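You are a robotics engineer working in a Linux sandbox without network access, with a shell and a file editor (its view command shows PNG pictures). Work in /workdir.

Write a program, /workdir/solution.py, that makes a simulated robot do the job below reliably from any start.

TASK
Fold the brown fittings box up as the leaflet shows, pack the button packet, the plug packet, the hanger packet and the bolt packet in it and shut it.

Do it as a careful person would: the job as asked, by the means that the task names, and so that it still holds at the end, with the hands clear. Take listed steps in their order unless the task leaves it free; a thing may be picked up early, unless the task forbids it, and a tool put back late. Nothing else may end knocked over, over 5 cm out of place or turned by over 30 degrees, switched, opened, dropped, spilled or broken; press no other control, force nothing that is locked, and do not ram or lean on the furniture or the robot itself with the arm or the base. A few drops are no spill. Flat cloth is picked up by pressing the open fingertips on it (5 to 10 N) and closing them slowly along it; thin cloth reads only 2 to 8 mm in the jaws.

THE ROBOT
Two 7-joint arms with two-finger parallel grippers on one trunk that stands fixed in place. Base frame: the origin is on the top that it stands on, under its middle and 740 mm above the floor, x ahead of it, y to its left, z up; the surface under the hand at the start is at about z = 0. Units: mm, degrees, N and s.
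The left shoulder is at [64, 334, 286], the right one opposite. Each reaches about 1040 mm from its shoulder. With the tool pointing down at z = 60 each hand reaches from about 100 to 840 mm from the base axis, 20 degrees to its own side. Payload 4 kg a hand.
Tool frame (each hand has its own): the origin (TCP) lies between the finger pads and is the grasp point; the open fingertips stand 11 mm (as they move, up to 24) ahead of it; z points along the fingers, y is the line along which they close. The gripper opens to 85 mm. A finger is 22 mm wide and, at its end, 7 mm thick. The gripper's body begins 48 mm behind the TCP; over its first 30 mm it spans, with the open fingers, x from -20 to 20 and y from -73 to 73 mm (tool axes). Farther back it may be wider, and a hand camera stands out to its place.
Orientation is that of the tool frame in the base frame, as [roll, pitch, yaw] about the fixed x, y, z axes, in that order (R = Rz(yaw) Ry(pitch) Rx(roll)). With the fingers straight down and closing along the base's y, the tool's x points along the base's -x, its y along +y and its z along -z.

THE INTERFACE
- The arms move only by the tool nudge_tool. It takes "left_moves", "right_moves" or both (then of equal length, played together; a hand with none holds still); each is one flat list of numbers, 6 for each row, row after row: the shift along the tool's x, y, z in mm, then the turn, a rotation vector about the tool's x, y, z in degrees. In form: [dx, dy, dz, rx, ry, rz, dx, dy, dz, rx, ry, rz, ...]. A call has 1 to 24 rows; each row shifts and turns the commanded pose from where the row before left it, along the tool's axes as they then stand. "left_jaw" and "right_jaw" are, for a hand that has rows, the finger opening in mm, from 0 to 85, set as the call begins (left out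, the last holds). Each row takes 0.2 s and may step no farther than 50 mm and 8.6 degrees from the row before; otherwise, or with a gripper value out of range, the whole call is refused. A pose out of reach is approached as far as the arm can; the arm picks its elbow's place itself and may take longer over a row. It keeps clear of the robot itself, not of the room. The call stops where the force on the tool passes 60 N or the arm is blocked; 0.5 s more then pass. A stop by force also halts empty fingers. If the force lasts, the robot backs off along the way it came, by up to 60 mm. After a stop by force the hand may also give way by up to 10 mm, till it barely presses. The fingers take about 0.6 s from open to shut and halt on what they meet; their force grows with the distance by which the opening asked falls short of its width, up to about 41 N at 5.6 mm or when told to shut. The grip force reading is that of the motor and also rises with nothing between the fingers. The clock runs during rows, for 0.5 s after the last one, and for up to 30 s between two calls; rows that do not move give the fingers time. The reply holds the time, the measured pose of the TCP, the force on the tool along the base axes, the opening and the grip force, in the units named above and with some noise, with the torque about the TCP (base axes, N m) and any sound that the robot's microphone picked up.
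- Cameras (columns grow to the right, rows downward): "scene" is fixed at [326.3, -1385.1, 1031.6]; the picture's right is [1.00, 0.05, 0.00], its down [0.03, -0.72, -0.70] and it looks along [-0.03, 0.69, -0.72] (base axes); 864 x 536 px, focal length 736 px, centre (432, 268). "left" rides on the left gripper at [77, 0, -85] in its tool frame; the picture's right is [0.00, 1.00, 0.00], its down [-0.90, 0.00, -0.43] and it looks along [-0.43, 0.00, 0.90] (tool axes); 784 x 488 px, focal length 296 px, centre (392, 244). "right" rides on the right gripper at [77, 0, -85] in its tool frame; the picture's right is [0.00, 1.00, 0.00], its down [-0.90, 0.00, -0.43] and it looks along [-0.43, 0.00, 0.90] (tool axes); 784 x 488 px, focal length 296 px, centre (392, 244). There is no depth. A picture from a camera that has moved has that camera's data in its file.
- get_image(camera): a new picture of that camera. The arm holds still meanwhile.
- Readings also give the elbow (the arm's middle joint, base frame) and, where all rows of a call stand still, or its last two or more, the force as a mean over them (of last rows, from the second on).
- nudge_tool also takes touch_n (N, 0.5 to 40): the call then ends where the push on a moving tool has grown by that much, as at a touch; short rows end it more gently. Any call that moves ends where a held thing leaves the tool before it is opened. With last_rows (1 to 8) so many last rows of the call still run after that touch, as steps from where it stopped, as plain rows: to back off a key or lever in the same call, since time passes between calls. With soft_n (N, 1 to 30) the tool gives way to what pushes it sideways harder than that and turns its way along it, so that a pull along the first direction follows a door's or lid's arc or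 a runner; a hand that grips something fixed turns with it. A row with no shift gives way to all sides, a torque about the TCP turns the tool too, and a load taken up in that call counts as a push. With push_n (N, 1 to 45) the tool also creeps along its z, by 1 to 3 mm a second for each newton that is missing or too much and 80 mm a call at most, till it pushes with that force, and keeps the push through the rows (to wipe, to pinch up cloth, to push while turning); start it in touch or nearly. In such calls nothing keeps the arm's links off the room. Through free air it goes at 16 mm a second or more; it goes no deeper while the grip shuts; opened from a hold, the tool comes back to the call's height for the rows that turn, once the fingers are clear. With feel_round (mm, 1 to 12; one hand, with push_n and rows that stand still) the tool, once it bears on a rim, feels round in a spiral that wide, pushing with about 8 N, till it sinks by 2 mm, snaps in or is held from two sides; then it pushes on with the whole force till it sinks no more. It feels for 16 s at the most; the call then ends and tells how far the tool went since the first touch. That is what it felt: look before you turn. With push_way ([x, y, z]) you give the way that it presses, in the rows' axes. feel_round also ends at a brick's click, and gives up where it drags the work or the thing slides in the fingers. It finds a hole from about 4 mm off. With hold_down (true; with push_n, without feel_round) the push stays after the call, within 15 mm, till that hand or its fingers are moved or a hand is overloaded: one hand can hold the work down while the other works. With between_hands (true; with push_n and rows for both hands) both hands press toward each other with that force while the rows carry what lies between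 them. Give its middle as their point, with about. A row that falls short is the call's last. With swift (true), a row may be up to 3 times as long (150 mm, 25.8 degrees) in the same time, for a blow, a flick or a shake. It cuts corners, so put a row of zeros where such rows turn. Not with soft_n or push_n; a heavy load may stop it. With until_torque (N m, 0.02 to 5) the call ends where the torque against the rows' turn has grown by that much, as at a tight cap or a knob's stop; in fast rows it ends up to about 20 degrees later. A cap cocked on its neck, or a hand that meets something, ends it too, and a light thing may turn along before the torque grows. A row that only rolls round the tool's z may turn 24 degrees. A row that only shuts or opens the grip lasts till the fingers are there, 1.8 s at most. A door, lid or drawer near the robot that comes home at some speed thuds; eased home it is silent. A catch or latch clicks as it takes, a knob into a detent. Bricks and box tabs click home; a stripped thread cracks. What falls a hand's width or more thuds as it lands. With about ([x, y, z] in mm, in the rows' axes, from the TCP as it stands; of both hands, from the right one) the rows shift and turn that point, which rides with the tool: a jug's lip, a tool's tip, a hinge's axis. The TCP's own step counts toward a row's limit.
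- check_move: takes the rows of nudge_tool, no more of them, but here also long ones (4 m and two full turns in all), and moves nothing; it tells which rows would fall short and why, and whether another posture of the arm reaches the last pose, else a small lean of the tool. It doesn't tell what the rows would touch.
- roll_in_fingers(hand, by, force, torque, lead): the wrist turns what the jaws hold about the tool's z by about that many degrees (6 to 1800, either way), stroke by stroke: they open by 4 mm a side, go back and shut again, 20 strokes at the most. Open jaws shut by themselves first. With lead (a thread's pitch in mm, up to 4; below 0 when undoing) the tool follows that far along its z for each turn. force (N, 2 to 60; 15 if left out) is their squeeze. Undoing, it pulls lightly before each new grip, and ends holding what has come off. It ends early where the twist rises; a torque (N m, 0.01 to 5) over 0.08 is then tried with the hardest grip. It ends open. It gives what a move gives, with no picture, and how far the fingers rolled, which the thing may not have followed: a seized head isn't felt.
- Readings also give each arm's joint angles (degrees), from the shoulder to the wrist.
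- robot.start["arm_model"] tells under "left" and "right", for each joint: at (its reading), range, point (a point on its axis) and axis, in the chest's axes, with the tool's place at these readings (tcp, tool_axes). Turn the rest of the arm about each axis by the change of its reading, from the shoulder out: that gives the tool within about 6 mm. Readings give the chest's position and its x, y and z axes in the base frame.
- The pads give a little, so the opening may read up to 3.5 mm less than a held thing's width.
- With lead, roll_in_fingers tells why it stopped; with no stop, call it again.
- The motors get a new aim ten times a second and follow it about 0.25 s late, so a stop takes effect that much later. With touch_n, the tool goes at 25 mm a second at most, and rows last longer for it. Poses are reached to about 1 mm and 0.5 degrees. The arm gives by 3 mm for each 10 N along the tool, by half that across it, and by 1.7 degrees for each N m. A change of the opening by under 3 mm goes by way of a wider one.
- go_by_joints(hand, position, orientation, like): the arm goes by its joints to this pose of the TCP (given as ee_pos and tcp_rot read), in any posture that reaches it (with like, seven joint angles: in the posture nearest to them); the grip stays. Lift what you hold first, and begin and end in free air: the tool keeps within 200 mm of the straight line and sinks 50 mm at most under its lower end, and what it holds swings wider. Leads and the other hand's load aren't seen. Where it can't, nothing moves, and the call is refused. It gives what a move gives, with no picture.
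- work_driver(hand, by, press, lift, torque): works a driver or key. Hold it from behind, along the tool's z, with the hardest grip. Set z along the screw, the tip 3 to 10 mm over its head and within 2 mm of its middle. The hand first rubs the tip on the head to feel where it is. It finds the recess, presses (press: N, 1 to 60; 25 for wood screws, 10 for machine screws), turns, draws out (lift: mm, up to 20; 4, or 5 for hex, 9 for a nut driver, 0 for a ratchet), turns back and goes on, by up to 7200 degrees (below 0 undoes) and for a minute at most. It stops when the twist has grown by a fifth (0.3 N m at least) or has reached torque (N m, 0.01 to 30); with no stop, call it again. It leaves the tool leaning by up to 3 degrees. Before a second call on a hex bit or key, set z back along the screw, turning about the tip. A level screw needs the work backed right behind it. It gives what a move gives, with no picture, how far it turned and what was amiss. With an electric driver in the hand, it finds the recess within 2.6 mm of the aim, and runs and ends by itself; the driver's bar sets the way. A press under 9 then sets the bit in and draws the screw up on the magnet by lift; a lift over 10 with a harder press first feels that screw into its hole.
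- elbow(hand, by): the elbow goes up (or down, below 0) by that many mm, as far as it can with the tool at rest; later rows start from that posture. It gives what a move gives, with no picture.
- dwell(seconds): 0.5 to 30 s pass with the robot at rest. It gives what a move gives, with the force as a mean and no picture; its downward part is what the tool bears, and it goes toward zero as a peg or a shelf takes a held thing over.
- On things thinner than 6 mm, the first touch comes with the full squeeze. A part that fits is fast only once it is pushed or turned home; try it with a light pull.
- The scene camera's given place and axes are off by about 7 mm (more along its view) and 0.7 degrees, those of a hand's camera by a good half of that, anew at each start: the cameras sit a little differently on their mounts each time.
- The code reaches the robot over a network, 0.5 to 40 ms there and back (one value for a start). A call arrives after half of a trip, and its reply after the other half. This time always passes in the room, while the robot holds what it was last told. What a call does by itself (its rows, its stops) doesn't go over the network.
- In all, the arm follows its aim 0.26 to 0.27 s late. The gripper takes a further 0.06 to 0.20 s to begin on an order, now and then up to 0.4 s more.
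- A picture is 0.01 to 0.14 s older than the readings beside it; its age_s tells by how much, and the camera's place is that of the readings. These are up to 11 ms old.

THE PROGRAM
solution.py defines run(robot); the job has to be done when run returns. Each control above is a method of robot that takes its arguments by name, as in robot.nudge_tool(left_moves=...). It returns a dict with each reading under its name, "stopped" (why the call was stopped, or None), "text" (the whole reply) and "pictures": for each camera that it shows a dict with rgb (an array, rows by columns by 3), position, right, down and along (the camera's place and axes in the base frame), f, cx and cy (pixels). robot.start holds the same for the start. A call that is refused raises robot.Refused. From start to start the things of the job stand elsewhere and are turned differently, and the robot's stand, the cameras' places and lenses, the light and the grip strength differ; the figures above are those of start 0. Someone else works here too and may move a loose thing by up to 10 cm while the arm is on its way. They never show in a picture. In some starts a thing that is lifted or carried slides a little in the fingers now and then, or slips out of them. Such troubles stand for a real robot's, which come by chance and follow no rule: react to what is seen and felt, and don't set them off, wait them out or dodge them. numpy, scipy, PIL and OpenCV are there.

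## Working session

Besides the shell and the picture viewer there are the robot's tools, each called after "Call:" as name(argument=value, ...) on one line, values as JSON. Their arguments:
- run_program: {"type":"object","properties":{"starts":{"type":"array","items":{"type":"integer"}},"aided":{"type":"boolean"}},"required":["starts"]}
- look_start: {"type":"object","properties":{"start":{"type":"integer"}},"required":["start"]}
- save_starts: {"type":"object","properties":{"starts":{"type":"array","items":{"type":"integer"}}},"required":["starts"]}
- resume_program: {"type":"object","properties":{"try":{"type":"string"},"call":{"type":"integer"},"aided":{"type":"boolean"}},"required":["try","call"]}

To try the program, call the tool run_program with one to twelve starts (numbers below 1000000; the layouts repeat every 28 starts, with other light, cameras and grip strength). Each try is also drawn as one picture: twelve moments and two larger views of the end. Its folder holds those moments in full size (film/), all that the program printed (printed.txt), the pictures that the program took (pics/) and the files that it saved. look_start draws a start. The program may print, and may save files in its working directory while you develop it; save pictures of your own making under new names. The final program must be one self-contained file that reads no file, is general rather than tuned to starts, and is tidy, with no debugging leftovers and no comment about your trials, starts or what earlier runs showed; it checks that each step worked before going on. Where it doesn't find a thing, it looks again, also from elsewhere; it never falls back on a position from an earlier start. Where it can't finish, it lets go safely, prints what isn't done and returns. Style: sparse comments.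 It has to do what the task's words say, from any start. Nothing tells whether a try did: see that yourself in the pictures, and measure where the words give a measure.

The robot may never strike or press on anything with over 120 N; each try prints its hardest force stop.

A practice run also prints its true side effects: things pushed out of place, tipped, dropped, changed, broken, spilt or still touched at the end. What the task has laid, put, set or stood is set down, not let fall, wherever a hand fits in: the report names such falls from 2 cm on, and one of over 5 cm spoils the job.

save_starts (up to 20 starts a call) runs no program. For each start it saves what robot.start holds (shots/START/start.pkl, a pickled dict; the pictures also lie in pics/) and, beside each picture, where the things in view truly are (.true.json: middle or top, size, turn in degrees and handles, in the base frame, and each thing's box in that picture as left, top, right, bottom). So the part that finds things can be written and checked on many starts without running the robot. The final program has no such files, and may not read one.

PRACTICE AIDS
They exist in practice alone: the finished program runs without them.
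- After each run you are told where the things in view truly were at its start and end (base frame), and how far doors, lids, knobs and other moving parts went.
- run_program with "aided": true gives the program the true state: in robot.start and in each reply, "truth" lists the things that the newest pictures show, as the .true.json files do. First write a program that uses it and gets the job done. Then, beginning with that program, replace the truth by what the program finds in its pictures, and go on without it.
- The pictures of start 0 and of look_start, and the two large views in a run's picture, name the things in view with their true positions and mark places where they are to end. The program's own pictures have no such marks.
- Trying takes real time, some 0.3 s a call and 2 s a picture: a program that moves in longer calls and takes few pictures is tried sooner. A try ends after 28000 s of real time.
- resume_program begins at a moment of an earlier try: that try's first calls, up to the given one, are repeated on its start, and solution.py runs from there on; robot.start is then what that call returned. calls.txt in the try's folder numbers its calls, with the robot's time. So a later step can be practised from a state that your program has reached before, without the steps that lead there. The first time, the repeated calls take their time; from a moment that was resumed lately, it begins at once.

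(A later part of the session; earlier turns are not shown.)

View /workdir/pics/all0.jpg

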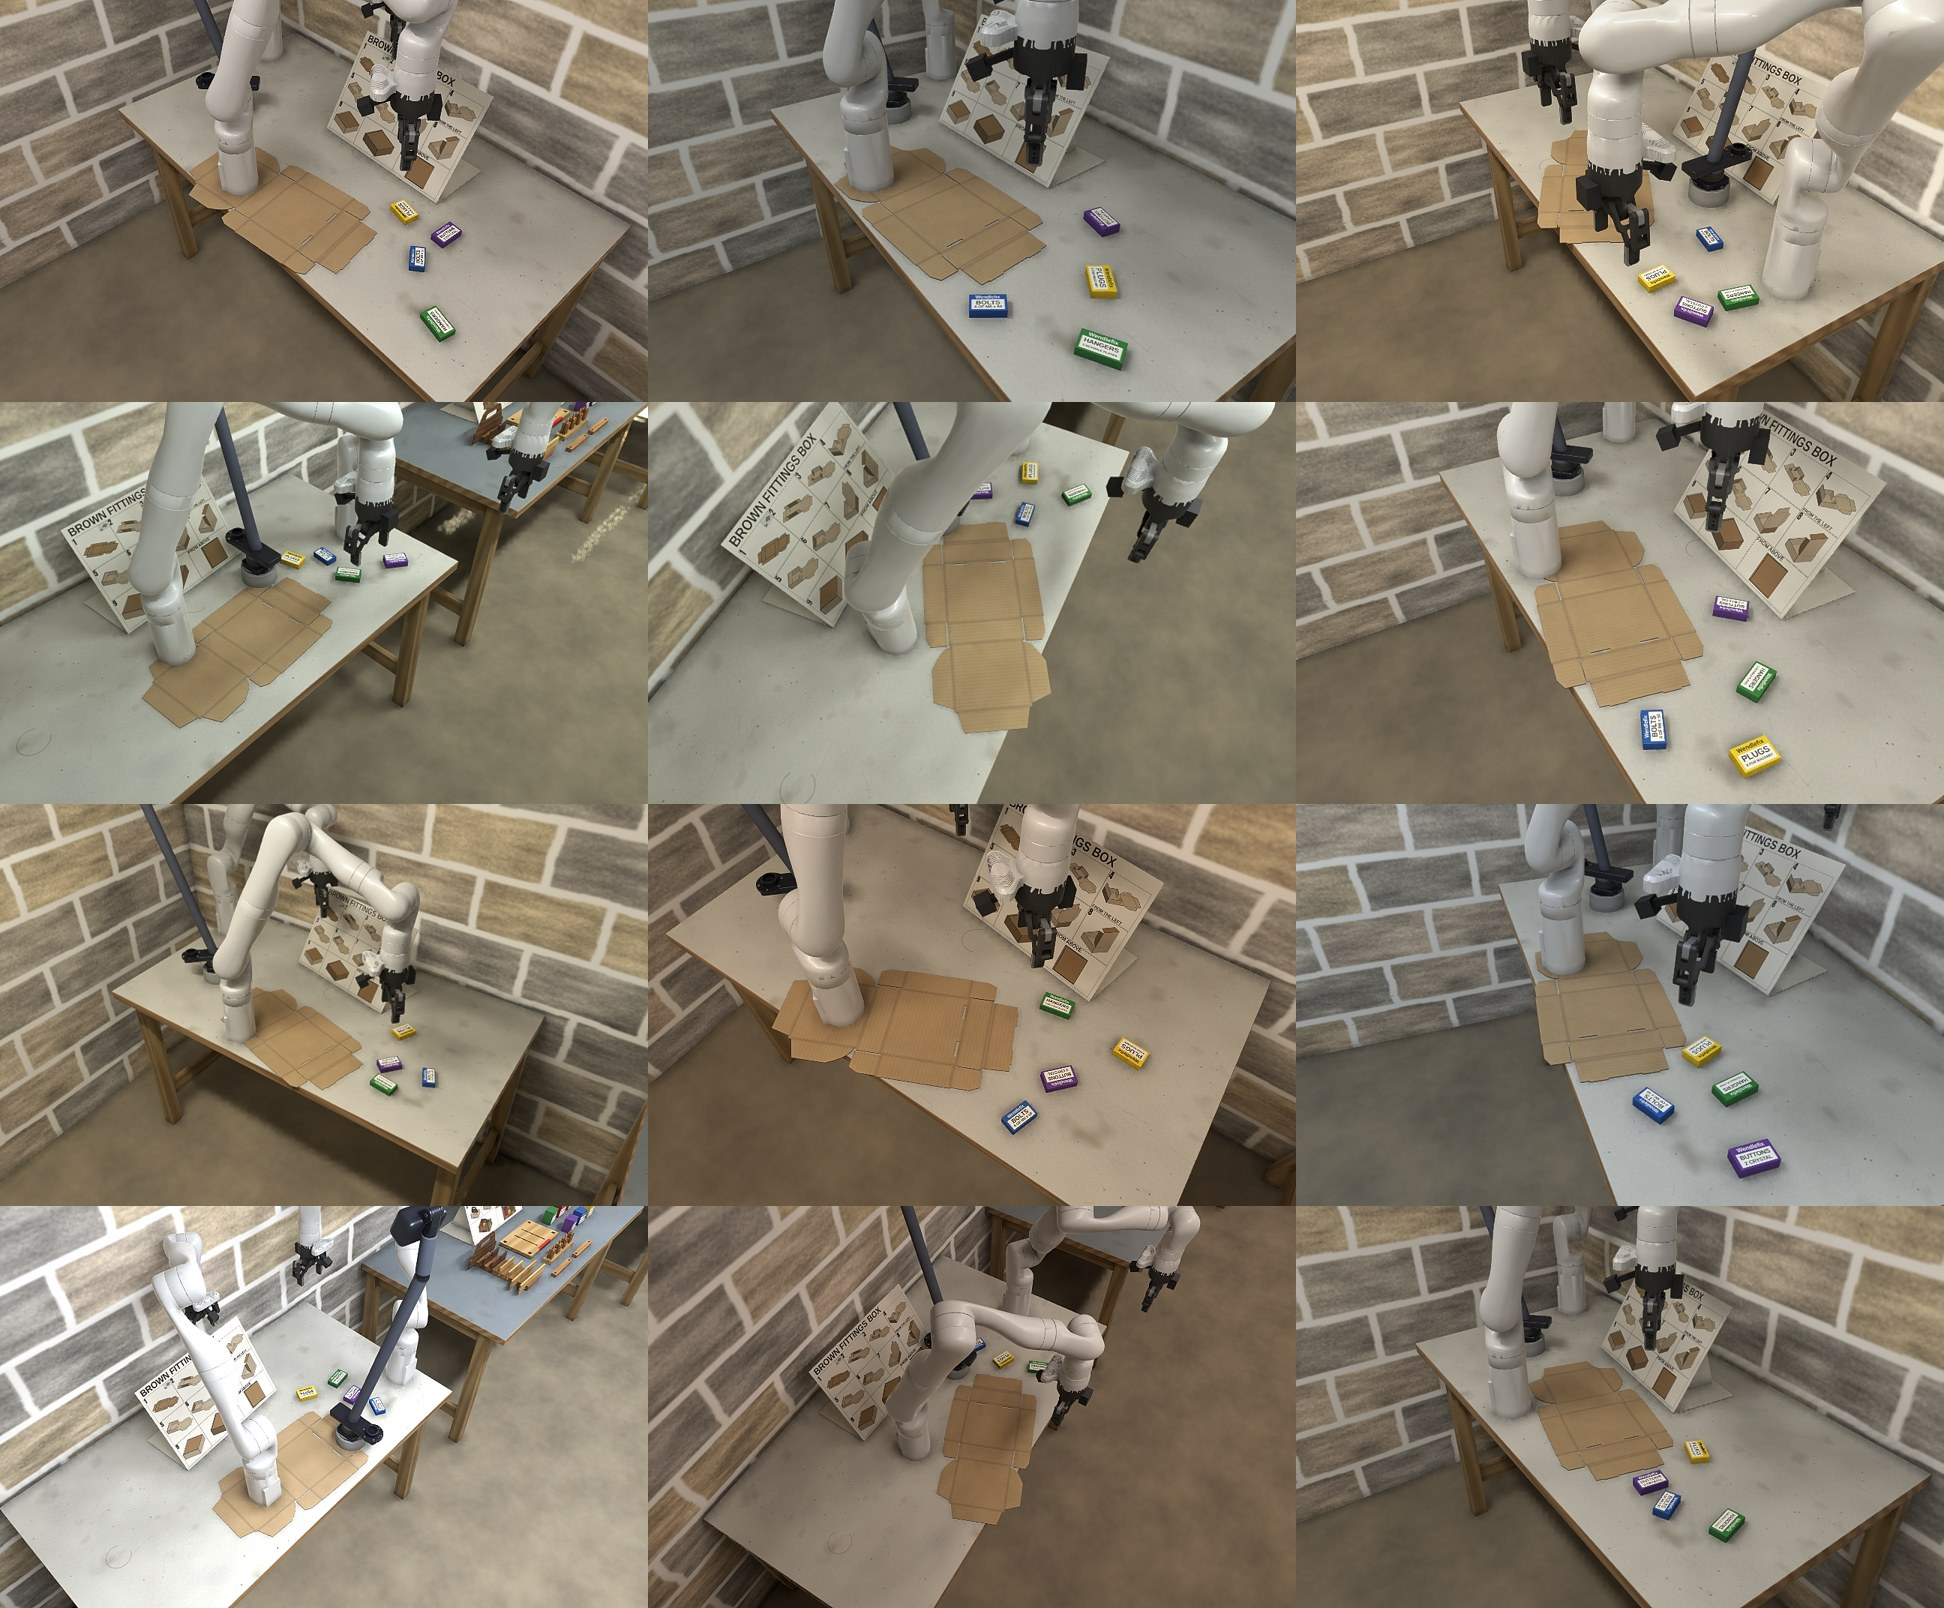

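View /workdir/pics/all12.jpg

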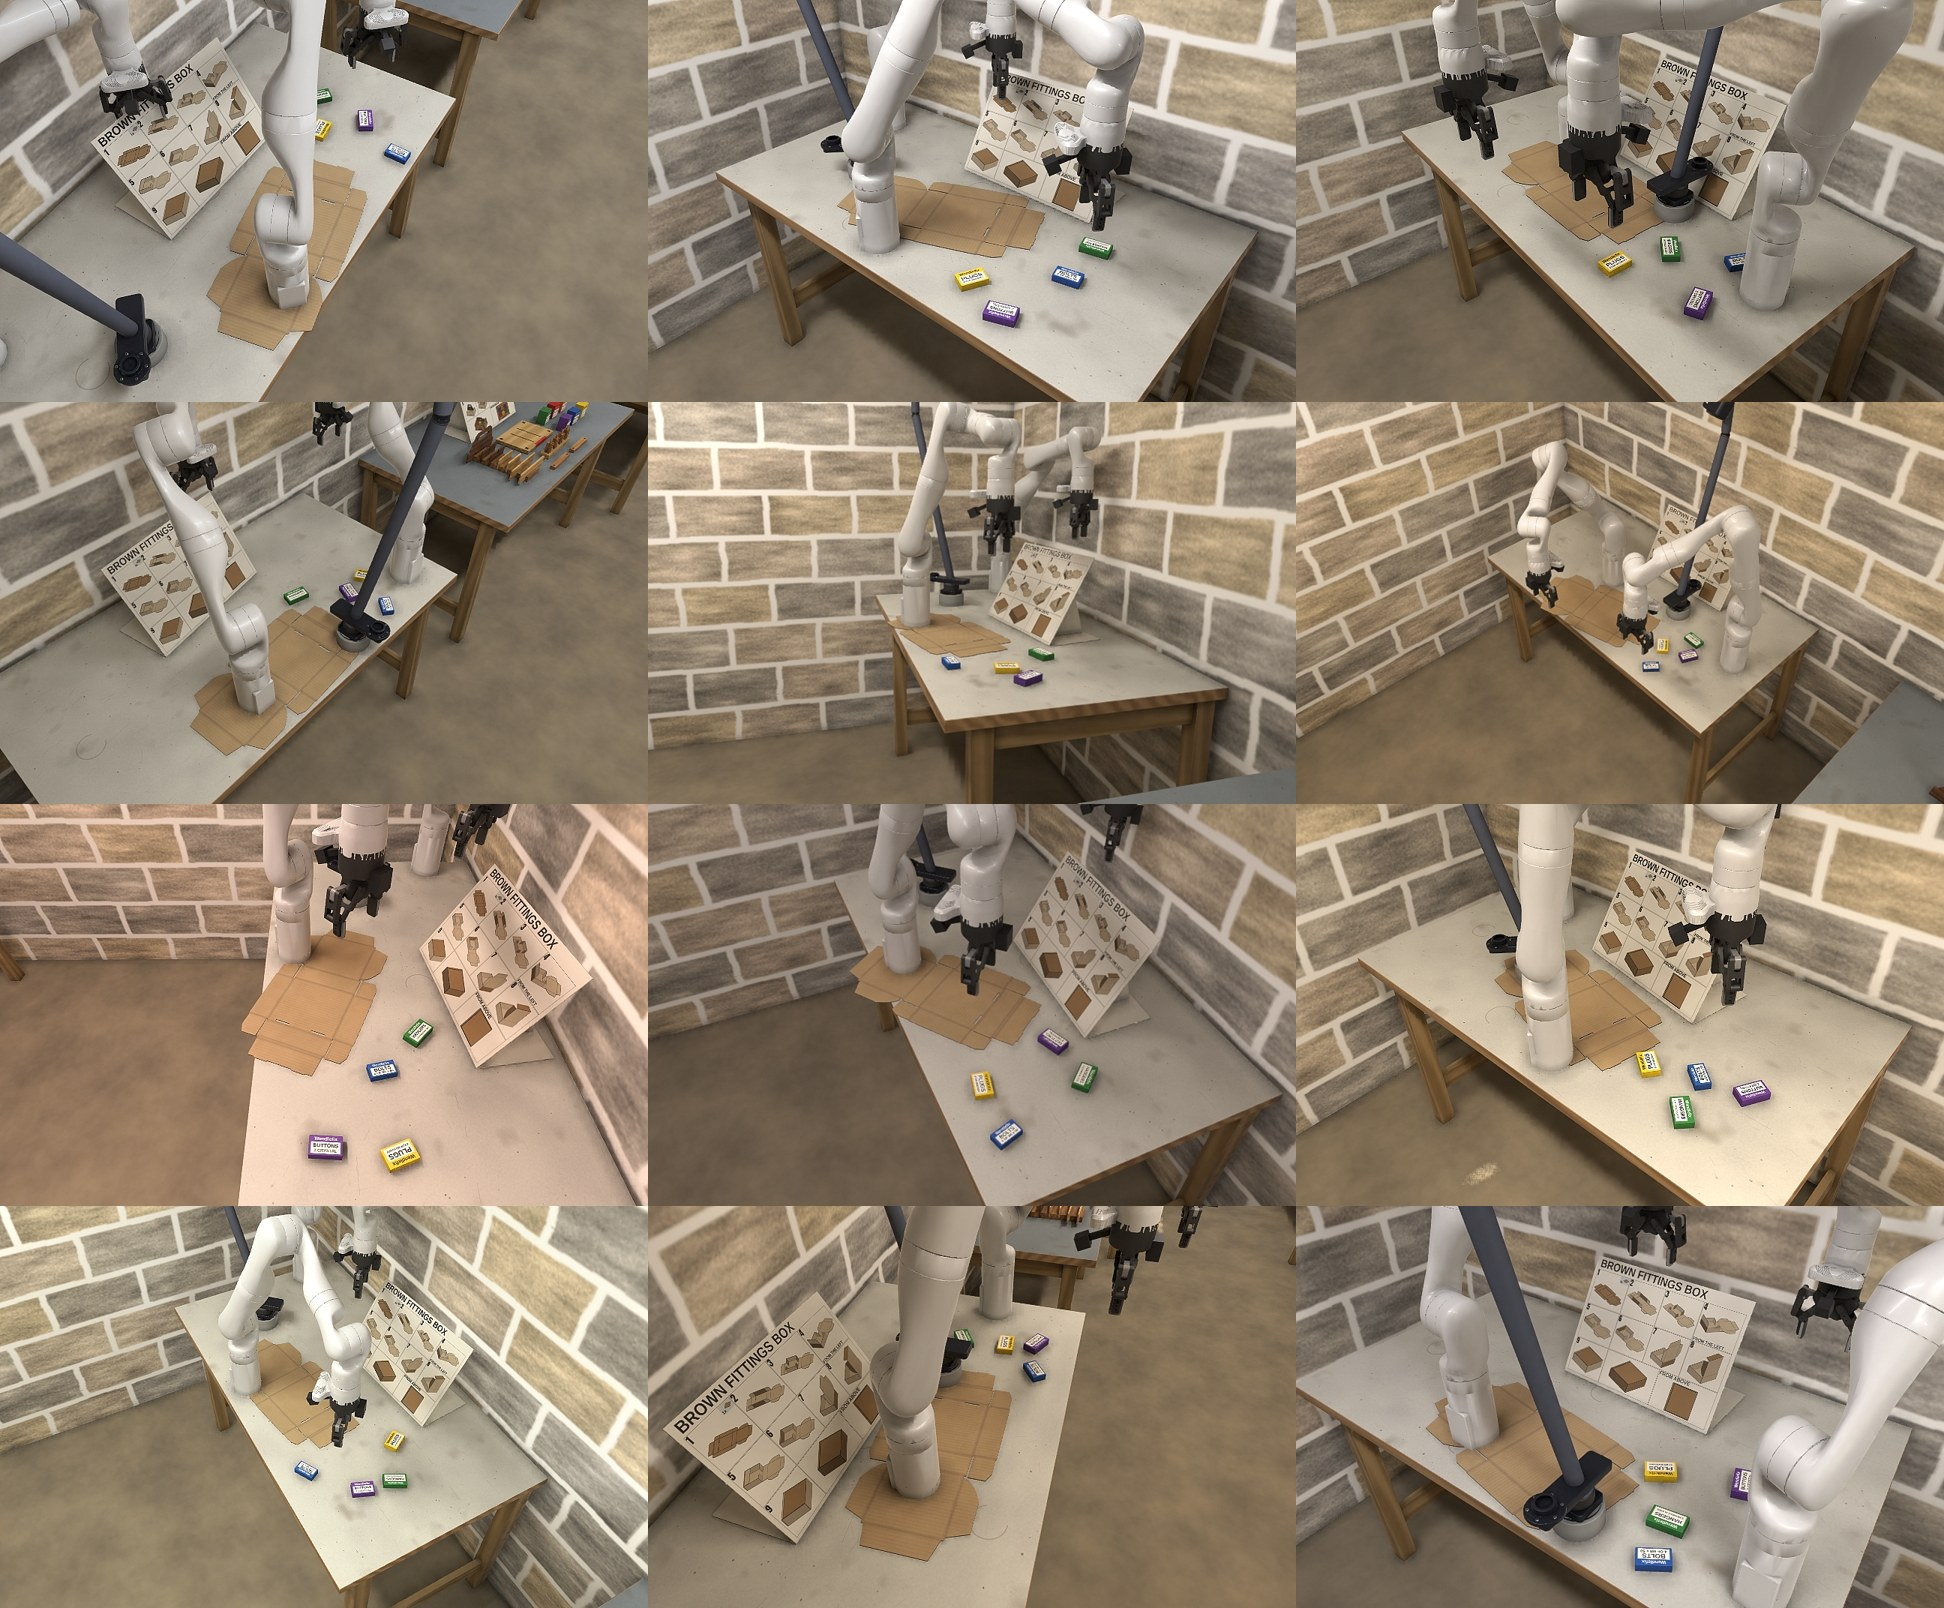

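```bash
cd /workdir && python3 - <<'E'
import json,glob
T={}
for f in glob.glob(f'shots/4/pics/*.true.json'):
    for t in json.load(open(f))['things']: T[t['name']]=t
for n,t in T.items():
    t.pop('box',0); print(t)
from PIL import Image
Image.open('pics/all24.jpg').crop((0,0,1944,804)).resize((1458,603)).save('pics/all24s.jpg')
E
```

```text
{'name': 'brown fittings box', 'centre': [182.0, -139.0, 2.0], 'size': [173.0, 163.0, 3.0], 'yaw': -150.0, 'tilt': 0, 'foot_top_z': [0.0, 3.0]}
{'name': 'button packet', 'centre': [53.0, 126.0, 10.0], 'size': [66.0, 40.0, 20.0], 'yaw': -151.0, 'tilt': 0, 'foot_top_z': [0.0, 20.0]}
{'name': 'brown fittings box inside', 'top': [183.0, -140.0, 3.0], 'size': [146.0, 126.0], 'yaw': -150.0}
{'name': 'plug packet', 'centre': [149.0, 244.0, 9.0], 'size': [64.0, 42.0, 18.0], 'yaw': 112.0, 'tilt': 0, 'foot_top_z': [0.0, 18.0]}
{'name': 'hanger packet', 'centre': [291.0, 228.0, 9.0], 'size': [70.0, 40.0, 18.0], 'yaw': -129.0, 'tilt': 0, 'foot_top_z': [0.0, 18.0]}
{'name': 'bolt packet', 'centre': [192.0, 109.0, 9.0], 'size': [62.0, 36.0, 18.0], 'yaw': 97.0, 'tilt': 0, 'foot_top_z': [0.0, 18.0]}
{'name': 'brown fittings box left side', 'centre': [280.0, -81.0, 2.0], 'moves': 'turns', 'axis': [0.51, -0.86, 0.0], 'pivot': [257.0, -95.0, 2.0], 'now': -0.0, 'shut_open': [90.0, 0.0]}
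{'name': 'brown fittings box left back ear', 'centre': [334.0, -174.0, 2.0], 'handles': [[337.0, -199.0, 2.0]], 'moves': 'turns', 'axis': [-0.86, -0.51, 0.0], 'pivot': [320.0, -148.0, 2.0], 'now': 0.0, 'shut_open': [90.0, 0.0]}
{'name': 'brown fittings box left front ear', 'centre': [225.0, 11.0, 2.0], 'handles': [[205.0, 26.0, 2.0]], 'moves': 'turns', 'axis': [0.86, 0.51, 0.0], 'pivot': [241.0, -14.0, 2.0], 'now': -0.0, 'shut_open': [90.0, 0.0]}
{'name': 'brown fittings box left lid wing', 'centre': [380.0, -272.0, 2.0], 'handles': [[400.0, -274.0, 2.0]], 'moves': 'turns', 'axis': [0.51, -0.86, 0.0], 'pivot': [360.0, -279.0, 2.0], 'now': 0.0, 'shut_open': [90.0, 0.0]}
{'name': 'brown fittings box back wall', 'centre': [237.0, -232.0, 2.0], 'moves': 'turns', 'axis': [-0.86, -0.51, 0.0], 'pivot': [224.0, -209.0, 2.0], 'now': -0.0, 'shut_open': [90.0, 0.0]}
{'name': 'brown fittings box lid', 'centre': [290.0, -321.0, 2.0], 'moves': 'turns', 'axis': [-0.86, -0.51, 0.0], 'pivot': [251.0, -255.0, 2.0], 'now': -0.0, 'shut_open': [90.0, 0.0]}
{'name': 'brown fittings box front wall', 'centre': [128.0, -45.0, 2.0], 'moves': 'turns', 'axis': [0.86, 0.51, 0.0], 'pivot': [141.0, -68.0, 2.0], 'now': -0.0, 'shut_open': [90.0, 0.0]}
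{'name': 'brown fittings box wall top', 'centre': [112.0, -20.0, 2.0], 'moves': 'turns', 'axis': [0.86, 0.51, 0.0], 'pivot': [114.0, -23.0, 2.0], 'now': -0.0, 'shut_open': [90.0, 0.0]}
{'name': 'brown fittings box inner wall', 'centre': [97.0, 6.0, 2.0], 'handles': [[88.0, 21.0, 2.0]], 'moves': 'turns', 'axis': [0.86, 0.51, 0.0], 'pivot': [111.0, -17.0, 2.0], 'now': -0.0, 'shut_open': [90.0, 0.0]}
```

View /workdir/pics/all24s.jpg

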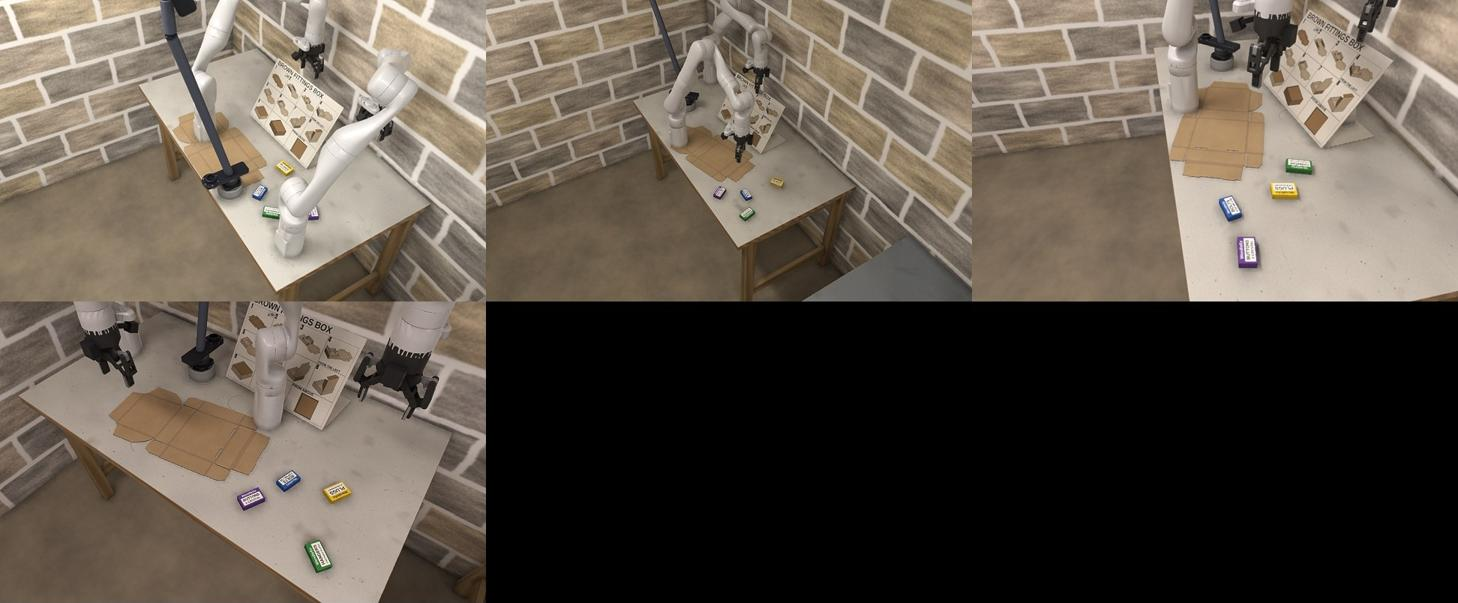

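```bash
mkdir -p /workdir/dev && cd /workdir && cat > dev/lib0.py <<'E'
import numpy as np, cv2, pickle, json
from scipy.spatial.transform import Rotation as Rot, Slerp
np.set_printoptions(precision=1, suppress=True, linewidth=200)
def V(*a): return np.array(a, float)
def unit(v):
    v = np.asarray(v, float); return v / np.linalg.norm(v)
def rot(axis, deg): return Rot.from_rotvec(unit(axis) * np.radians(deg)).as_matrix()
def frame(z, y=None, x=None):
    z = unit(z)
    if y is None: y = np.cross(z, x)
    y = unit(np.asarray(y, float) - z * np.dot(y, z))
    return np.column_stack([np.cross(y, z), y, z])
class Rig:
    def __init__(s, robot):
        s.r = robot; s.last = robot.start; s.cmd = {}
        for h in ('left', 'right'): s.cmd[h] = s.pose(h)
    def pose(s, h):
        return V(*s.last[h + '_ee_pos']), Rot.from_euler('xyz', s.last[h + '_tcp_rot'], degrees=True).as_matrix()
    def force(s, h): return V(*s.last[h + '_contact_force'])
    def dense(s, start, way, step, turn):
        out = []; p0, R0 = start
        for p, R in way:
            rv = Rot.from_matrix(R0.T @ R).as_rotvec()
            n = max(1, int(np.ceil(max(np.linalg.norm(p - p0) / step, np.degrees(np.linalg.norm(rv)) / turn))))
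            out += [(p0 + (p - p0) * k / n, R0 @ Rot.from_rotvec(rv * k / n).as_matrix()) for k in range(1, n + 1)]
            p0, R0 = p, R
        return out
    def rows(s, start, poses):
        out = []; p0, R0 = start
        for p, R in poses:
            out += list(R0.T @ (p - p0)) + list(Rot.from_matrix(R0.T @ R).as_rotvec(degrees=True)); p0, R0 = p, R
        return [float(v) for v in out]
    def play(s, paths, jaws={}, **kw):
        n = max(len(v) for v in paths.values())
        paths = {h: v + [v[-1]] * (n - len(v)) for h, v in paths.items()}
        for i in range(0, n, 24):
            a = dict(kw)
            for h, v in paths.items():
                a[h + '_moves'] = s.rows(s.cmd[h], v[i:i + 24])
                if i == 0 and jaws.get(h) is not None: a[h + '_jaw'] = float(jaws[h])
            s.last = s.r.nudge_tool(**a)
            for h, v in paths.items(): s.cmd[h] = v[i:i + 24][-1]
            if s.last['stopped'] or 'push_n' in kw or 'soft_n' in kw:
                for h in paths: s.cmd[h] = s.pose(h)
            if s.last['stopped']:
                print('STOP', s.last['stopped']); return s.last['stopped']
    def go(s, h, p, R=None, jaw=None, step=40, turn=8, **kw):
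        R = s.cmd[h][1] if R is None else R
        return s.play({h: s.dense(s.cmd[h], [(V(*p), R)], step, turn)}, {h: jaw}, **kw)
    def look(s, cam):
        r = s.r.get_image(camera=cam); s.seen = r
        return r['pictures'][cam]
    def show(s, h, tag=''):
        p, R = s.pose(h)
        print(tag, h, 't', s.last['time'], 'p', p, 'err', p - s.cmd[h][0], 'rerr', Rot.from_matrix(R @ s.cmd[h][1].T).as_rotvec(degrees=True), 'F', s.force(h), 'w', s.last[h + '_gripper_width'], 'q', V(*s.last[h + '_joint angles']))
E
cat > dev/t1.py <<'E'
def run(robot):
    g = Rig(robot)
    print([k for k in robot.start], [m for m in dir(robot) if not m.startswith('_')])
    c = V(493,-165,133); n = V(-.707,-.707,0); u = V(.707,-.707,0)
    tilt = np.radians(28)
    N = n*np.cos(tilt)+V(0,0,1)*np.sin(tilt); up = np.cross(N,u)
    c = c + n*25
    for k,(du,dv,d) in enumerate([(0,0,230),(-105,45,135),(105,45,135),(105,-40,135),(-105,-40,135)]):
        cam = c+u*du+up*dv+N*d
        Rc = np.column_stack([u,-up,-N])
        Rt = np.column_stack([V(0,1,0),unit([-.9,0,-.43]),unit([-.43,0,.9])])
        R = Rc@Rt.T
        p = cam - R@V(77,0,-85)
        g.go('right',p,R)
        if k==0: print(g.last['text'], g.last.keys(), list(g.last.get('pictures',{})))
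        g.show('right')
        g.look('right')
        if k==0: print(g.seen['text'], g.seen.keys())
E
cat dev/lib0.py dev/t1.py > solution.py
```

```text
(no output)
```

Call:
run_program(starts=[0], aided=true)

```text
start 0: the program ran to its end; ended at 12 s after 10 calls; force stops 0; side effects: none; picture: runs/003_start0/film.png
truly, at the start (base frame, mm): brown fittings box middle [217.0, -437.0, 2.0], turned 53.0 degrees; button packet middle [585.0, -492.0, 10.0], turned 41.0 degrees; brown fittings box inside top [215.0, -436.0, 3.0], turned 53.0 degrees; plug packet middle [488.0, -420.0, 9.0], turned 123.0 degrees; hanger packet middle [540.0, -742.0, 9.0], turned 122.0 degrees; bolt packet middle [510.0, -569.0, 9.0], turned 84.0 degrees; box leaflet middle [493.0, -165.0, 133.0], turned -45.0 degrees; brown fittings box inner wall middle [351.0, -537.0, 2.0], turned to -0.0 degrees (shut 90.0, open 0.0); brown fittings box wall top middle [327.0, -519.0, 2.0], turned to -0.0 degrees (shut 90.0, open 0.0); brown fittings box front wall middle [303.0, -501.0, 2.0], turned to -0.0 degrees (shut 90.0, open 0.0); brown fittings box right front ear middle [370.0, -410.0, 2.0], turned to -0.0 degrees (shut 90.0, open 0.0); brown fittings box left front ear middle [235.0, -592.0, 2.0], turned to -0.0 degrees (shut 90.0, open 0.0); brown fittings box right side middle [284.0, -346.0, 2.0], turned to -0.0 degrees (shut 90.0, open 0.0); brown fittings box right back ear middle [198.0, -282.0, 2.0], turned to 0.0 degrees (shut 90.0, open 0.0); brown fittings box left side middle [149.0, -527.0, 2.0], turned to -0.0 degrees (shut 90.0, open 0.0)
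truly, at the end (base frame, mm): brown fittings box middle [217.0, -437.0, 2.0], turned 53.0 degrees; button packet middle [585.0, -492.0, 10.0], turned 41.0 degrees; plug packet middle [488.0, -420.0, 9.0], turned 123.0 degrees; hanger packet middle [540.0, -742.0, 9.0], turned 122.0 degrees; bolt packet middle [510.0, -569.0, 9.0], turned 84.0 degrees; brown fittings box right side middle [284.0, -346.0, 2.0], turned to -0.0 degrees (shut 90.0, open 0.0); brown fittings box right front ear middle [370.0, -410.0, 2.0], turned to -0.0 degrees (shut 90.0, open 0.0); box leaflet middle [493.0, -165.0, 133.0], turned -45.0 degrees; brown fittings box front wall middle [303.0, -501.0, 2.0], turned to -0.0 degrees (shut 90.0, open 0.0); brown fittings box wall top middle [327.0, -519.0, 2.0], turned to -0.0 degrees (shut 90.0, open 0.0); brown fittings box inner wall middle [351.0, -537.0, 2.0], turned to -0.0 degrees (shut 90.0, open 0.0); brown fittings box lid middle [47.0, -310.0, 2.0], turned to -0.0 degrees (shut 90.0, open 0.0); brown fittings box left side middle [149.0, -527.0, 2.0], turned to -0.0 degrees (shut 90.0, open 0.0); brown fittings box left back ear middle [63.0, -463.0, 2.0], turned to 0.0 degrees (shut 90.0, open 0.0); brown fittings box left front ear middle [235.0, -592.0, 2.0], turned to -0.0 degrees (shut 90.0, open 0.0); brown fittings box lid flap middle [-32.0, -251.0, 2.0], turned to 0.0 degrees (shut 90.0, open 0.0)
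truly, parts that move: brown fittings box inner wall turns from 90 (shut) to 0 (open) degrees: -0 at the start, -0 to -0 on the way, -0 at the end; brown fittings box wall top turns from 90 (shut) to 0 (open) degrees: -0 at the start, -0 to -0 on the way, -0 at the end; brown fittings box front wall turns from 90 (shut) to 0 (open) degrees: -0 at the start, -0 to -0 on the way, -0 at the end; brown fittings box right front ear turns from 90 (shut) to 0 (open) degrees: -0 at the start, -0 to -0 on the way, -0 at the end; brown fittings box left front ear turns from 90 (shut) to 0 (open) degrees: -0 at the start, -0 to -0 on the way, -0 at the end; brown fittings box right side turns from 90 (shut) to 0 (open) degrees: -0 at the start, -0 to -0 on the way, -0 at the end; brown fittings box right back ear turns from 90 (shut) to 0 (open) degrees: 0 at the start, 0 to 0 on the way, 0 at the end; brown fittings box left side turns from 90 (shut) to 0 (open) degrees: -0 at the start, -0 to -0 on the way, -0 at the end
ct_force', 'right_torque', 'right_gripper_width', 'right_grip_force', 'right_joint angles', 'right_elbow', 'chest position', 'chest axes', 'truth', 'pictures', 'arm_model'] ['Refused', 'start']
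time: 4.7
left_ee_pos: [457.2, -48.2, 259.3]
left_tcp_rot: [180.0, 0.0, -180.0]
left_contact_force: [-0.2, -0.3, -0.3]
left_torque: [-0.03, -0.01, 0.01]
left_gripper_width: 85.0
left_grip_force: 0.1
left_joint angles: [42.8, 34.9, -1.2, 66.5, 0.7, 78.6, 136.0]
left_elbow: [239.7, 171.5, 631.6]
right_ee_pos: [392.4, -280.5, 167.5]
right_tcp_rot: [138.6, -84.1, 90.8]
right_contact_force: [0.0, -0.2, -0.1]
right_torque: [0.02, -0.01, -0.02]
right_gripper_width: 85.0
right_grip_force: 0.0
right_joint angles: [-50.5, 64.9, 5.5, 144.9, -79.3, 84.5, -146.0]
right_elbow: [299.1, -626.3, 463.6]
right hand out of reach, approached as far as the arm can: row 19 (row 19: joint 4 at its end (1 is at the shoulder); short by 15.0 mm and 6.0 degrees)
right joints allow a turn about the tool's z of: [30.0, -320.0]
chest position: [0.0, -0.0, 285.8]
chest axes: [[1.0, 0.0, 0.0], [0.0, 1.0, 0.0], [0.0, 0.0, 1.0]] dict_keys(['stopped', 'text', 'time', 'left_ee_pos', 'left_tcp_rot', 'left_contact_force', 'left_torque', 'left_gripper_width', 'left_grip_force', 'left_joint angles', 'left_elbow', 'right_ee_pos', 'right_tcp_rot', 'right_contact_force', 'right_torque', 'right_gripper_width', 'right_grip_force', 'right_joint angles', 'right_elbow', 'right hand out of reach, approached as far as the arm can', "right joints allow a turn about the tool's z of", 'chest position', 'chest axes', 'truth', 'pictures']) []
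 right t 4.7 p [ 392.4 -280.5  167.5] err [  3.  -11.9   7.1] rerr [-4.1 -1.5  4.5] F [ 0.  -0.2 -0.1] w 85.0 q [ -50.5   64.9    5.5  144.9  -79.3   84.5 -146. ]
taken dict_keys(['stopped', 'text', 'taken', 'truth', 'pictures'])
 right t 6.1 p [ 392.4 -277.8  167.8] err [   2.9 -157.7   12.3] rerr [-4.1 -1.7  4.4] F [-0.8 -0.5 -0.3] w 85.0 q [ -61.6   65.9   -8.8  144.9  -81.    70.8 -147.4]
 right t 8.7 p [ 499.6 -369.4  177.9] err [ -38.3 -100.9   22.4] rerr [-4.1 -1.7  4.5] F [ 0.6 -1.  -0.6] w 85.0 q [ -30.3   59.8   25.6  122.1  -87.   107.6 -175.5]
 right t 9.9 p [ 476.6 -405.1  103.4] err [ -33.1 -108.3   22.9] rerr [-3.9 -1.8  4.5] F [-0.4 -0.1 -0.7] w 85.0 q [ -42.5   69.8   17.   114.8  -81.4  101.1 -170.1]
 right t 11.7 p [ 317.6 -269.4   88. ] err [ -43.6 -121.1    7.5] rerr [-4.1 -1.8  4.1] F [-0.8 -0.1 -0.2] w 85.0 q [ -52.2   89.    19.8  144.2  -70.9   89.9 -120.4]
```

```bash
cd /workdir/runs/003_start0 && ls . pics film && cat calls.txt | cut -c1-200 && python3 - <<'E'
from PIL import Image
import glob
fs=sorted(glob.glob('pics/*right.png'))
print(fs)
W=Image.new('RGB',(1568,976))
for i,f in enumerate(fs[-4:]): W.paste(Image.open(f),(784*(i%2),488*(i//2)))
W.save('/workdir/pics/v.png')
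E
```

```text
.:
calls.txt
film
film.png
pics
printed.txt
solution.py

film:
00_0s.png
01_0s.png
02_6s.png
03_6s.png
04_6s.png
05_6s.png
06_12s.png
07_12s.png
08_12s.png
09_12s.png
10_12s.png
11_12s.png

pics:
000_left.json
000_left.png
000_right.json
000_right.png
000_scene.json
000_scene.png
002_right.json
002_right.png
005_right.json
005_right.png
007_right.json
007_right.png
009_right.json
009_right.png
012_right.json
012_right.png
1 4.7 s nudge_tool
2 4.8 s get_image
3 6.1 s nudge_tool
4 6.1 s get_image
5 8.7 s nudge_tool
6 8.7 s get_image
7 9.9 s nudge_tool
8 9.9 s get_image
9 11.7 s nudge_tool
10 11.7 s get_image
['pics/000_right.png', 'pics/002_right.png', 'pics/005_right.png', 'pics/007_right.png', 'pics/009_right.png', 'pics/012_right.png']
```

View /workdir/pics/v.png

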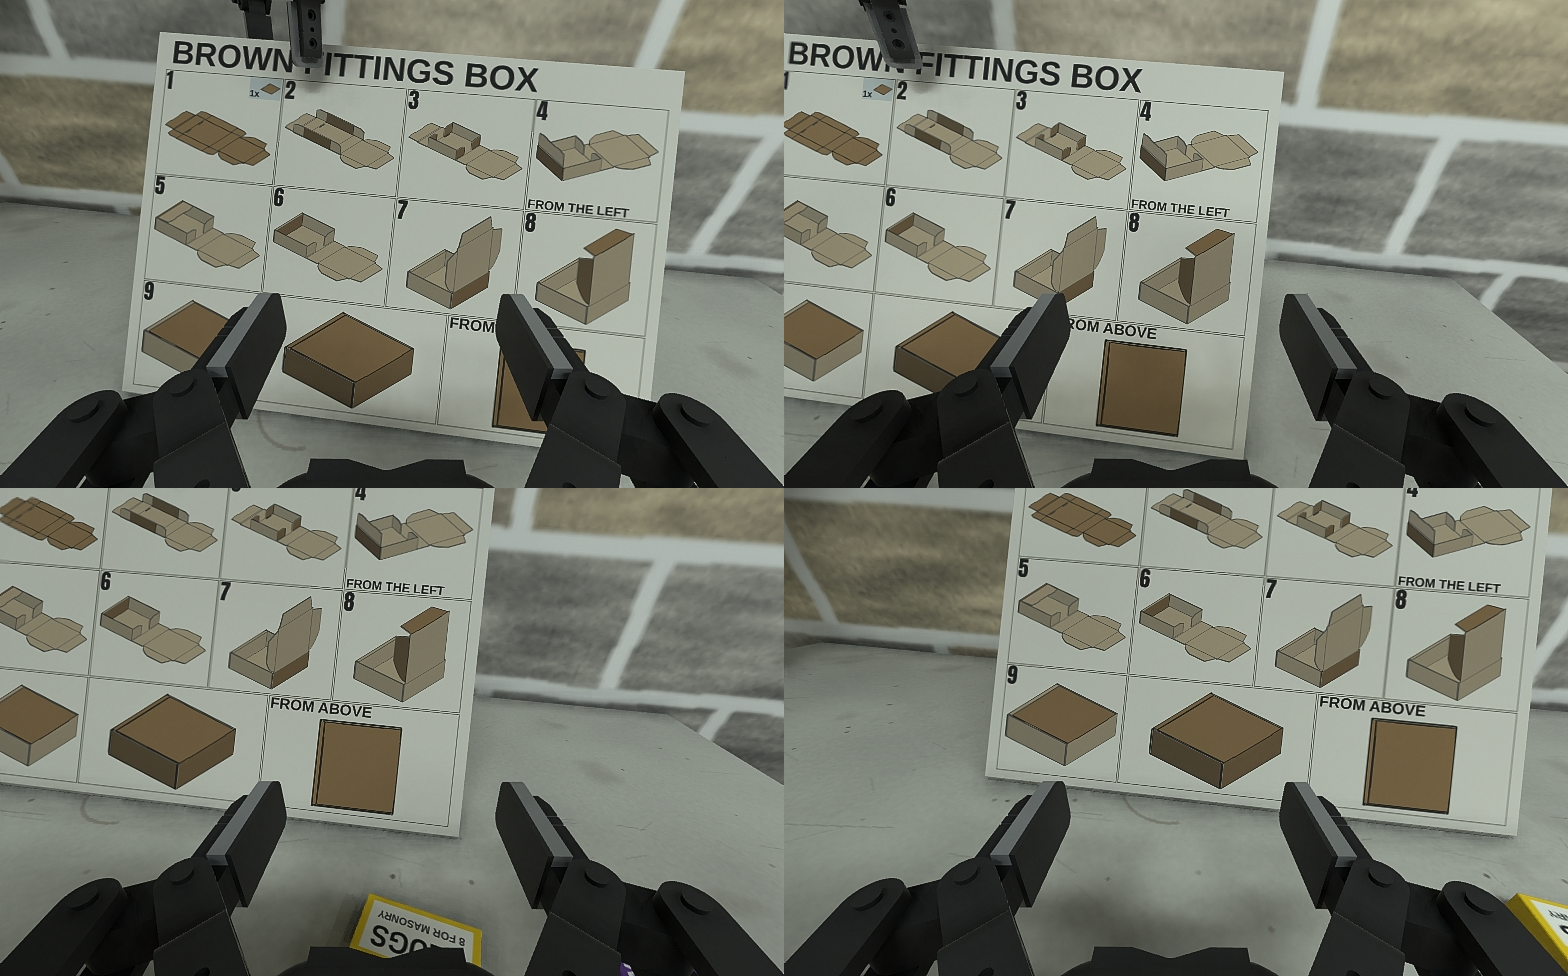

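```bash
cd /workdir && python3 - <<'E'
from PIL import Image
im=Image.open('runs/003_start0/pics/012_right.png').crop((210,0,760,340)).resize((1650,1020),Image.LANCZOS); im.save('pics/v.png')
import json,glob,numpy as np
np.set_printoptions(precision=1,suppress=True)
from collections import defaultdict
D=defaultdict(lambda:defaultdict(list))
for s in range(28):
    T={}
    for f in glob.glob(f'shots/{s}/pics/*.true.json'):
        for t in json.load(open(f))['things']: T[t['name']]=t
    b=T['brown fittings box']; a=np.radians(b['yaw']); R=np.array([[np.cos(a),-np.sin(a),0],[np.sin(a),np.cos(a),0],[0,0,1]]); c=np.array(b['centre']); c[2]=0
    for n,t in T.items():
        if 'brown' not in n: continue
        for k in('centre','pivot','top'):
            if k in t: D[n][k].append(R.T@(np.array(t[k])-c))
        if 'handles' in t: D[n]['h'].append(R.T@(np.array(t['handles'][0])-c))
        if 'axis' in t: D[n]['ax'].append(R.T@(np.array(t['axis'])))
for n in sorted(D): print(n[18:].ljust(18),len(D[n]['centre']),*[f'{k} {np.mean(v,0)}' for k,v in D[n].items() if len(v)])
E
```

```text
                   28 centre [0. 0. 2.]
 back wall         12 centre [  0.1 108.2   2. ] pivot [-0.1 81.5  2. ] ax [ 1. -0.  0.]
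 front wall        22 centre [  -0.1 -108.4    2. ] pivot [ -0.1 -81.7   2. ] ax [-1. -0.  0.]
 inner wall        22 centre [  -0.  -167.6    2. ] pivot [  -0.  -141.5    2. ] h [  -0.1 -185.7    2. ] ax [-1. -0.  0.]
 inside            0 top [-0.1  1.7  3. ]
 left back ear     9 centre [-112.9  108.     2. ] pivot [-113.8   78.3    2. ] h [-102.2  130.6    2. ] ax [ 1. -0.  0.]
 left front ear    22 centre [-113.2 -107.6    2. ] pivot [-113.9  -78.2    2. ] h [-102.6 -130.3    2. ] ax [-1.  0.  0.]
 left lid wing     4 centre [-102.7  215.     2. ] pivot [-81.8 211.2   2. ] h [-119.   227.5    2. ] ax [-0.  1.  0.]
 left side         20 centre [-113.3    0.1    2. ] pivot [-86.6   0.    2. ] ax [0. 1. 0.]
 lid               5 centre [  0.1 211.4   2. ] pivot [ -0.1 134.9   2. ] ax [ 1. -0.  0.]
 lid flap          3 centre [  1.2 309.4   2. ] pivot [  1.2 287.6   2. ] h [  1.3 324.7   2. ] ax [ 1. -0.  0.]
 right back ear    18 centre [112.9 107.3   2. ] pivot [113.7  78.1   2. ] h [108.7 130.1   2. ] ax [ 1. -0.  0.]
 right front ear   19 centre [ 113.  -107.4    2. ] pivot [113.7 -78.2   2. ] h [ 108.8 -130.2    2. ] ax [-1. -0.  0.]
 right lid wing    10 centre [102.  214.8   2. ] pivot [ 81.6 211.3   2. ] h [118.6 227.3   2. ] ax [ 0. -1.  0.]
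 right side        19 centre [113.1  -0.1   2. ] pivot [86.4 -0.1  2. ] ax [-0. -1.  0.]
 wall top          21 centre [  -0.1 -138.3    2. ] pivot [  -0.1 -134.6    2. ] ax [-1. -0.  0.]
```

View /workdir/pics/v.png

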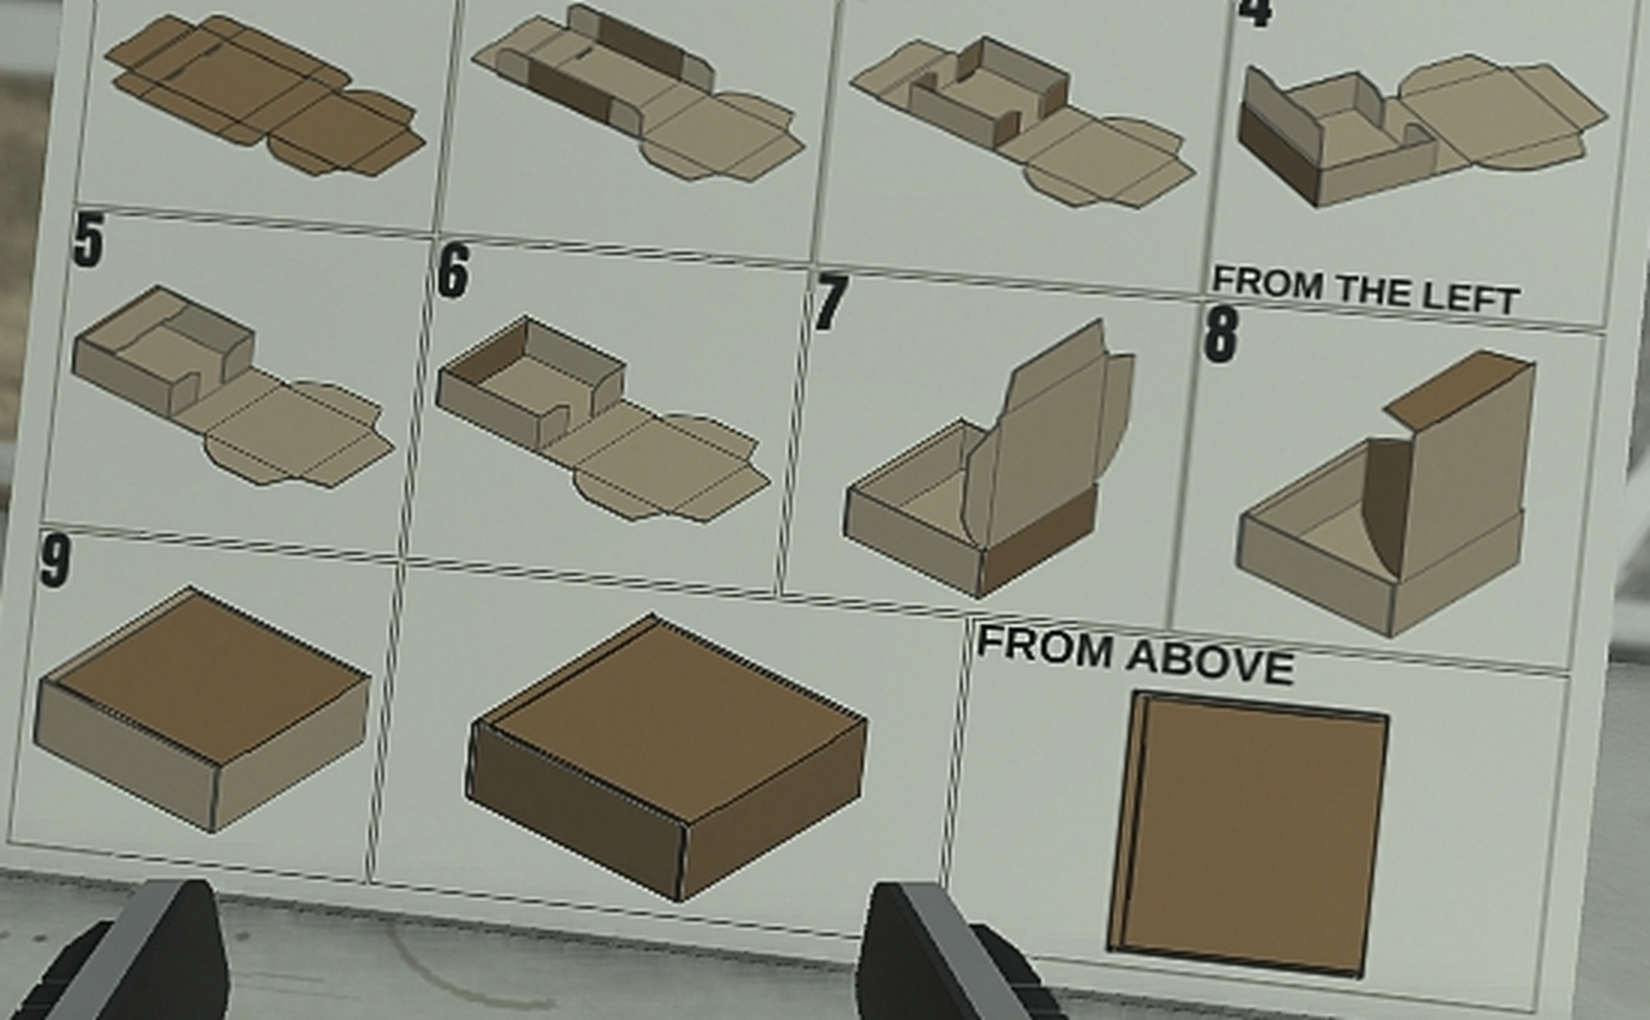

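```bash
cd /workdir && cat >> dev/lib0.py <<'E'
def things(r): return {t['name'].replace('brown fittings box','').strip() or 'box': t for t in (r['truth']['things'] if isinstance(r['truth'],dict) else r['truth'])}
def angles(r):
    T = things(r)
    b = T.get('box')
    return ' '.join(f"{''.join(w[0] for w in n.split())}={t['now']:.0f}" for n, t in sorted(T.items()) if 'now' in t and abs(t['now'])>0.4) + (f" box {b['centre']} {b['yaw']} {b['tilt']}" if b else '')
class Box:
    def __init__(s, c, yaw): s.c = V(c[0], c[1], 0); s.R = rot([0,0,1], yaw)
    def p(s, *a): return s.c + s.R @ V(*a)
    def d(s, *a): return s.R @ V(*a)
    def loc(s, p): return s.R.T @ (p - s.c)
E
cat > dev/t1.py <<'E'
def run(robot):
    g = Rig(robot)
    B = Box((182.3,-138.7),-149.4)
    def rep(h,tag=''):
        print(tag,'t',g.last['time'],'p',B.loc(g.pose(h)[0]),'cmd',B.loc(g.cmd[h][0]),'F',B.R.T@g.force(h),'w',g.last[h+'_gripper_width'],angles(g.last))
    Rr = frame(B.d(-.3,-.35,-1), x=B.d(1,1,0))
    g.go('right',B.p(55,50,100)-Rr[:,2]*24,Rr,jaw=0); g.show('right')
    g.go('right',B.p(55,50,20)-Rr[:,2]*24)
    g.go('right',B.p(55,50,0)-Rr[:,2]*24,step=2,touch_n=3); rep('right'); print(g.last['text'][-300:])
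    g.play({'right':[g.cmd['right']]*4},push_n=15,hold_down=True); rep('right')
    Rl = frame(B.d(0.15,0,-1), x=B.d(0,-1,0))
    tip = lambda x,y,z: B.p(x,y,z)-Rl[:,2]*24
    g.go('left',tip(-160,-20,100),Rl,jaw=0); g.show('left')
    g.look('scene')
    g.go('left',tip(-160,-20,10))
    g.go('left',tip(-160,-20,-5),step=1,touch_n=2); rep('left','table')
    z0 = g.pose('left')[0][2]+Rl[2,2]*24
    g.go('left',tip(-160,-20,z0+.5)); rep('left')
    g.go('left',tip(-140,-20,z0+.5),step=1,touch_n=3); rep('left','edge')
    x0 = B.loc(g.pose('left')[0]+Rl[:,2]*24)[0]
    for a in range(0,50,5):
        r=52.5
        g.go('left',tip(x0+53.3-r*np.cos(np.radians(a)),-20,z0+.5+r*np.sin(np.radians(a))),step=2); rep('left',a)
    g.look('scene'); print(angles(g.seen)); g.look('left')
    for x in range(-115,-60,5):
        g.go('left',tip(x,-20,38),step=2); rep('left',x)
    g.look('scene'); print(angles(g.seen))
    for x in range(-70,-150,-8):
        g.go('left',tip(x,-20,38),step=2); rep('left',x)
    g.look('scene'); print(angles(g.seen))
    g.last=robot.dwell(seconds=20)
    g.look('scene'); print(angles(g.seen))
E
cat dev/lib0.py dev/t1.py > solution.py
```

```text
(no output)
```

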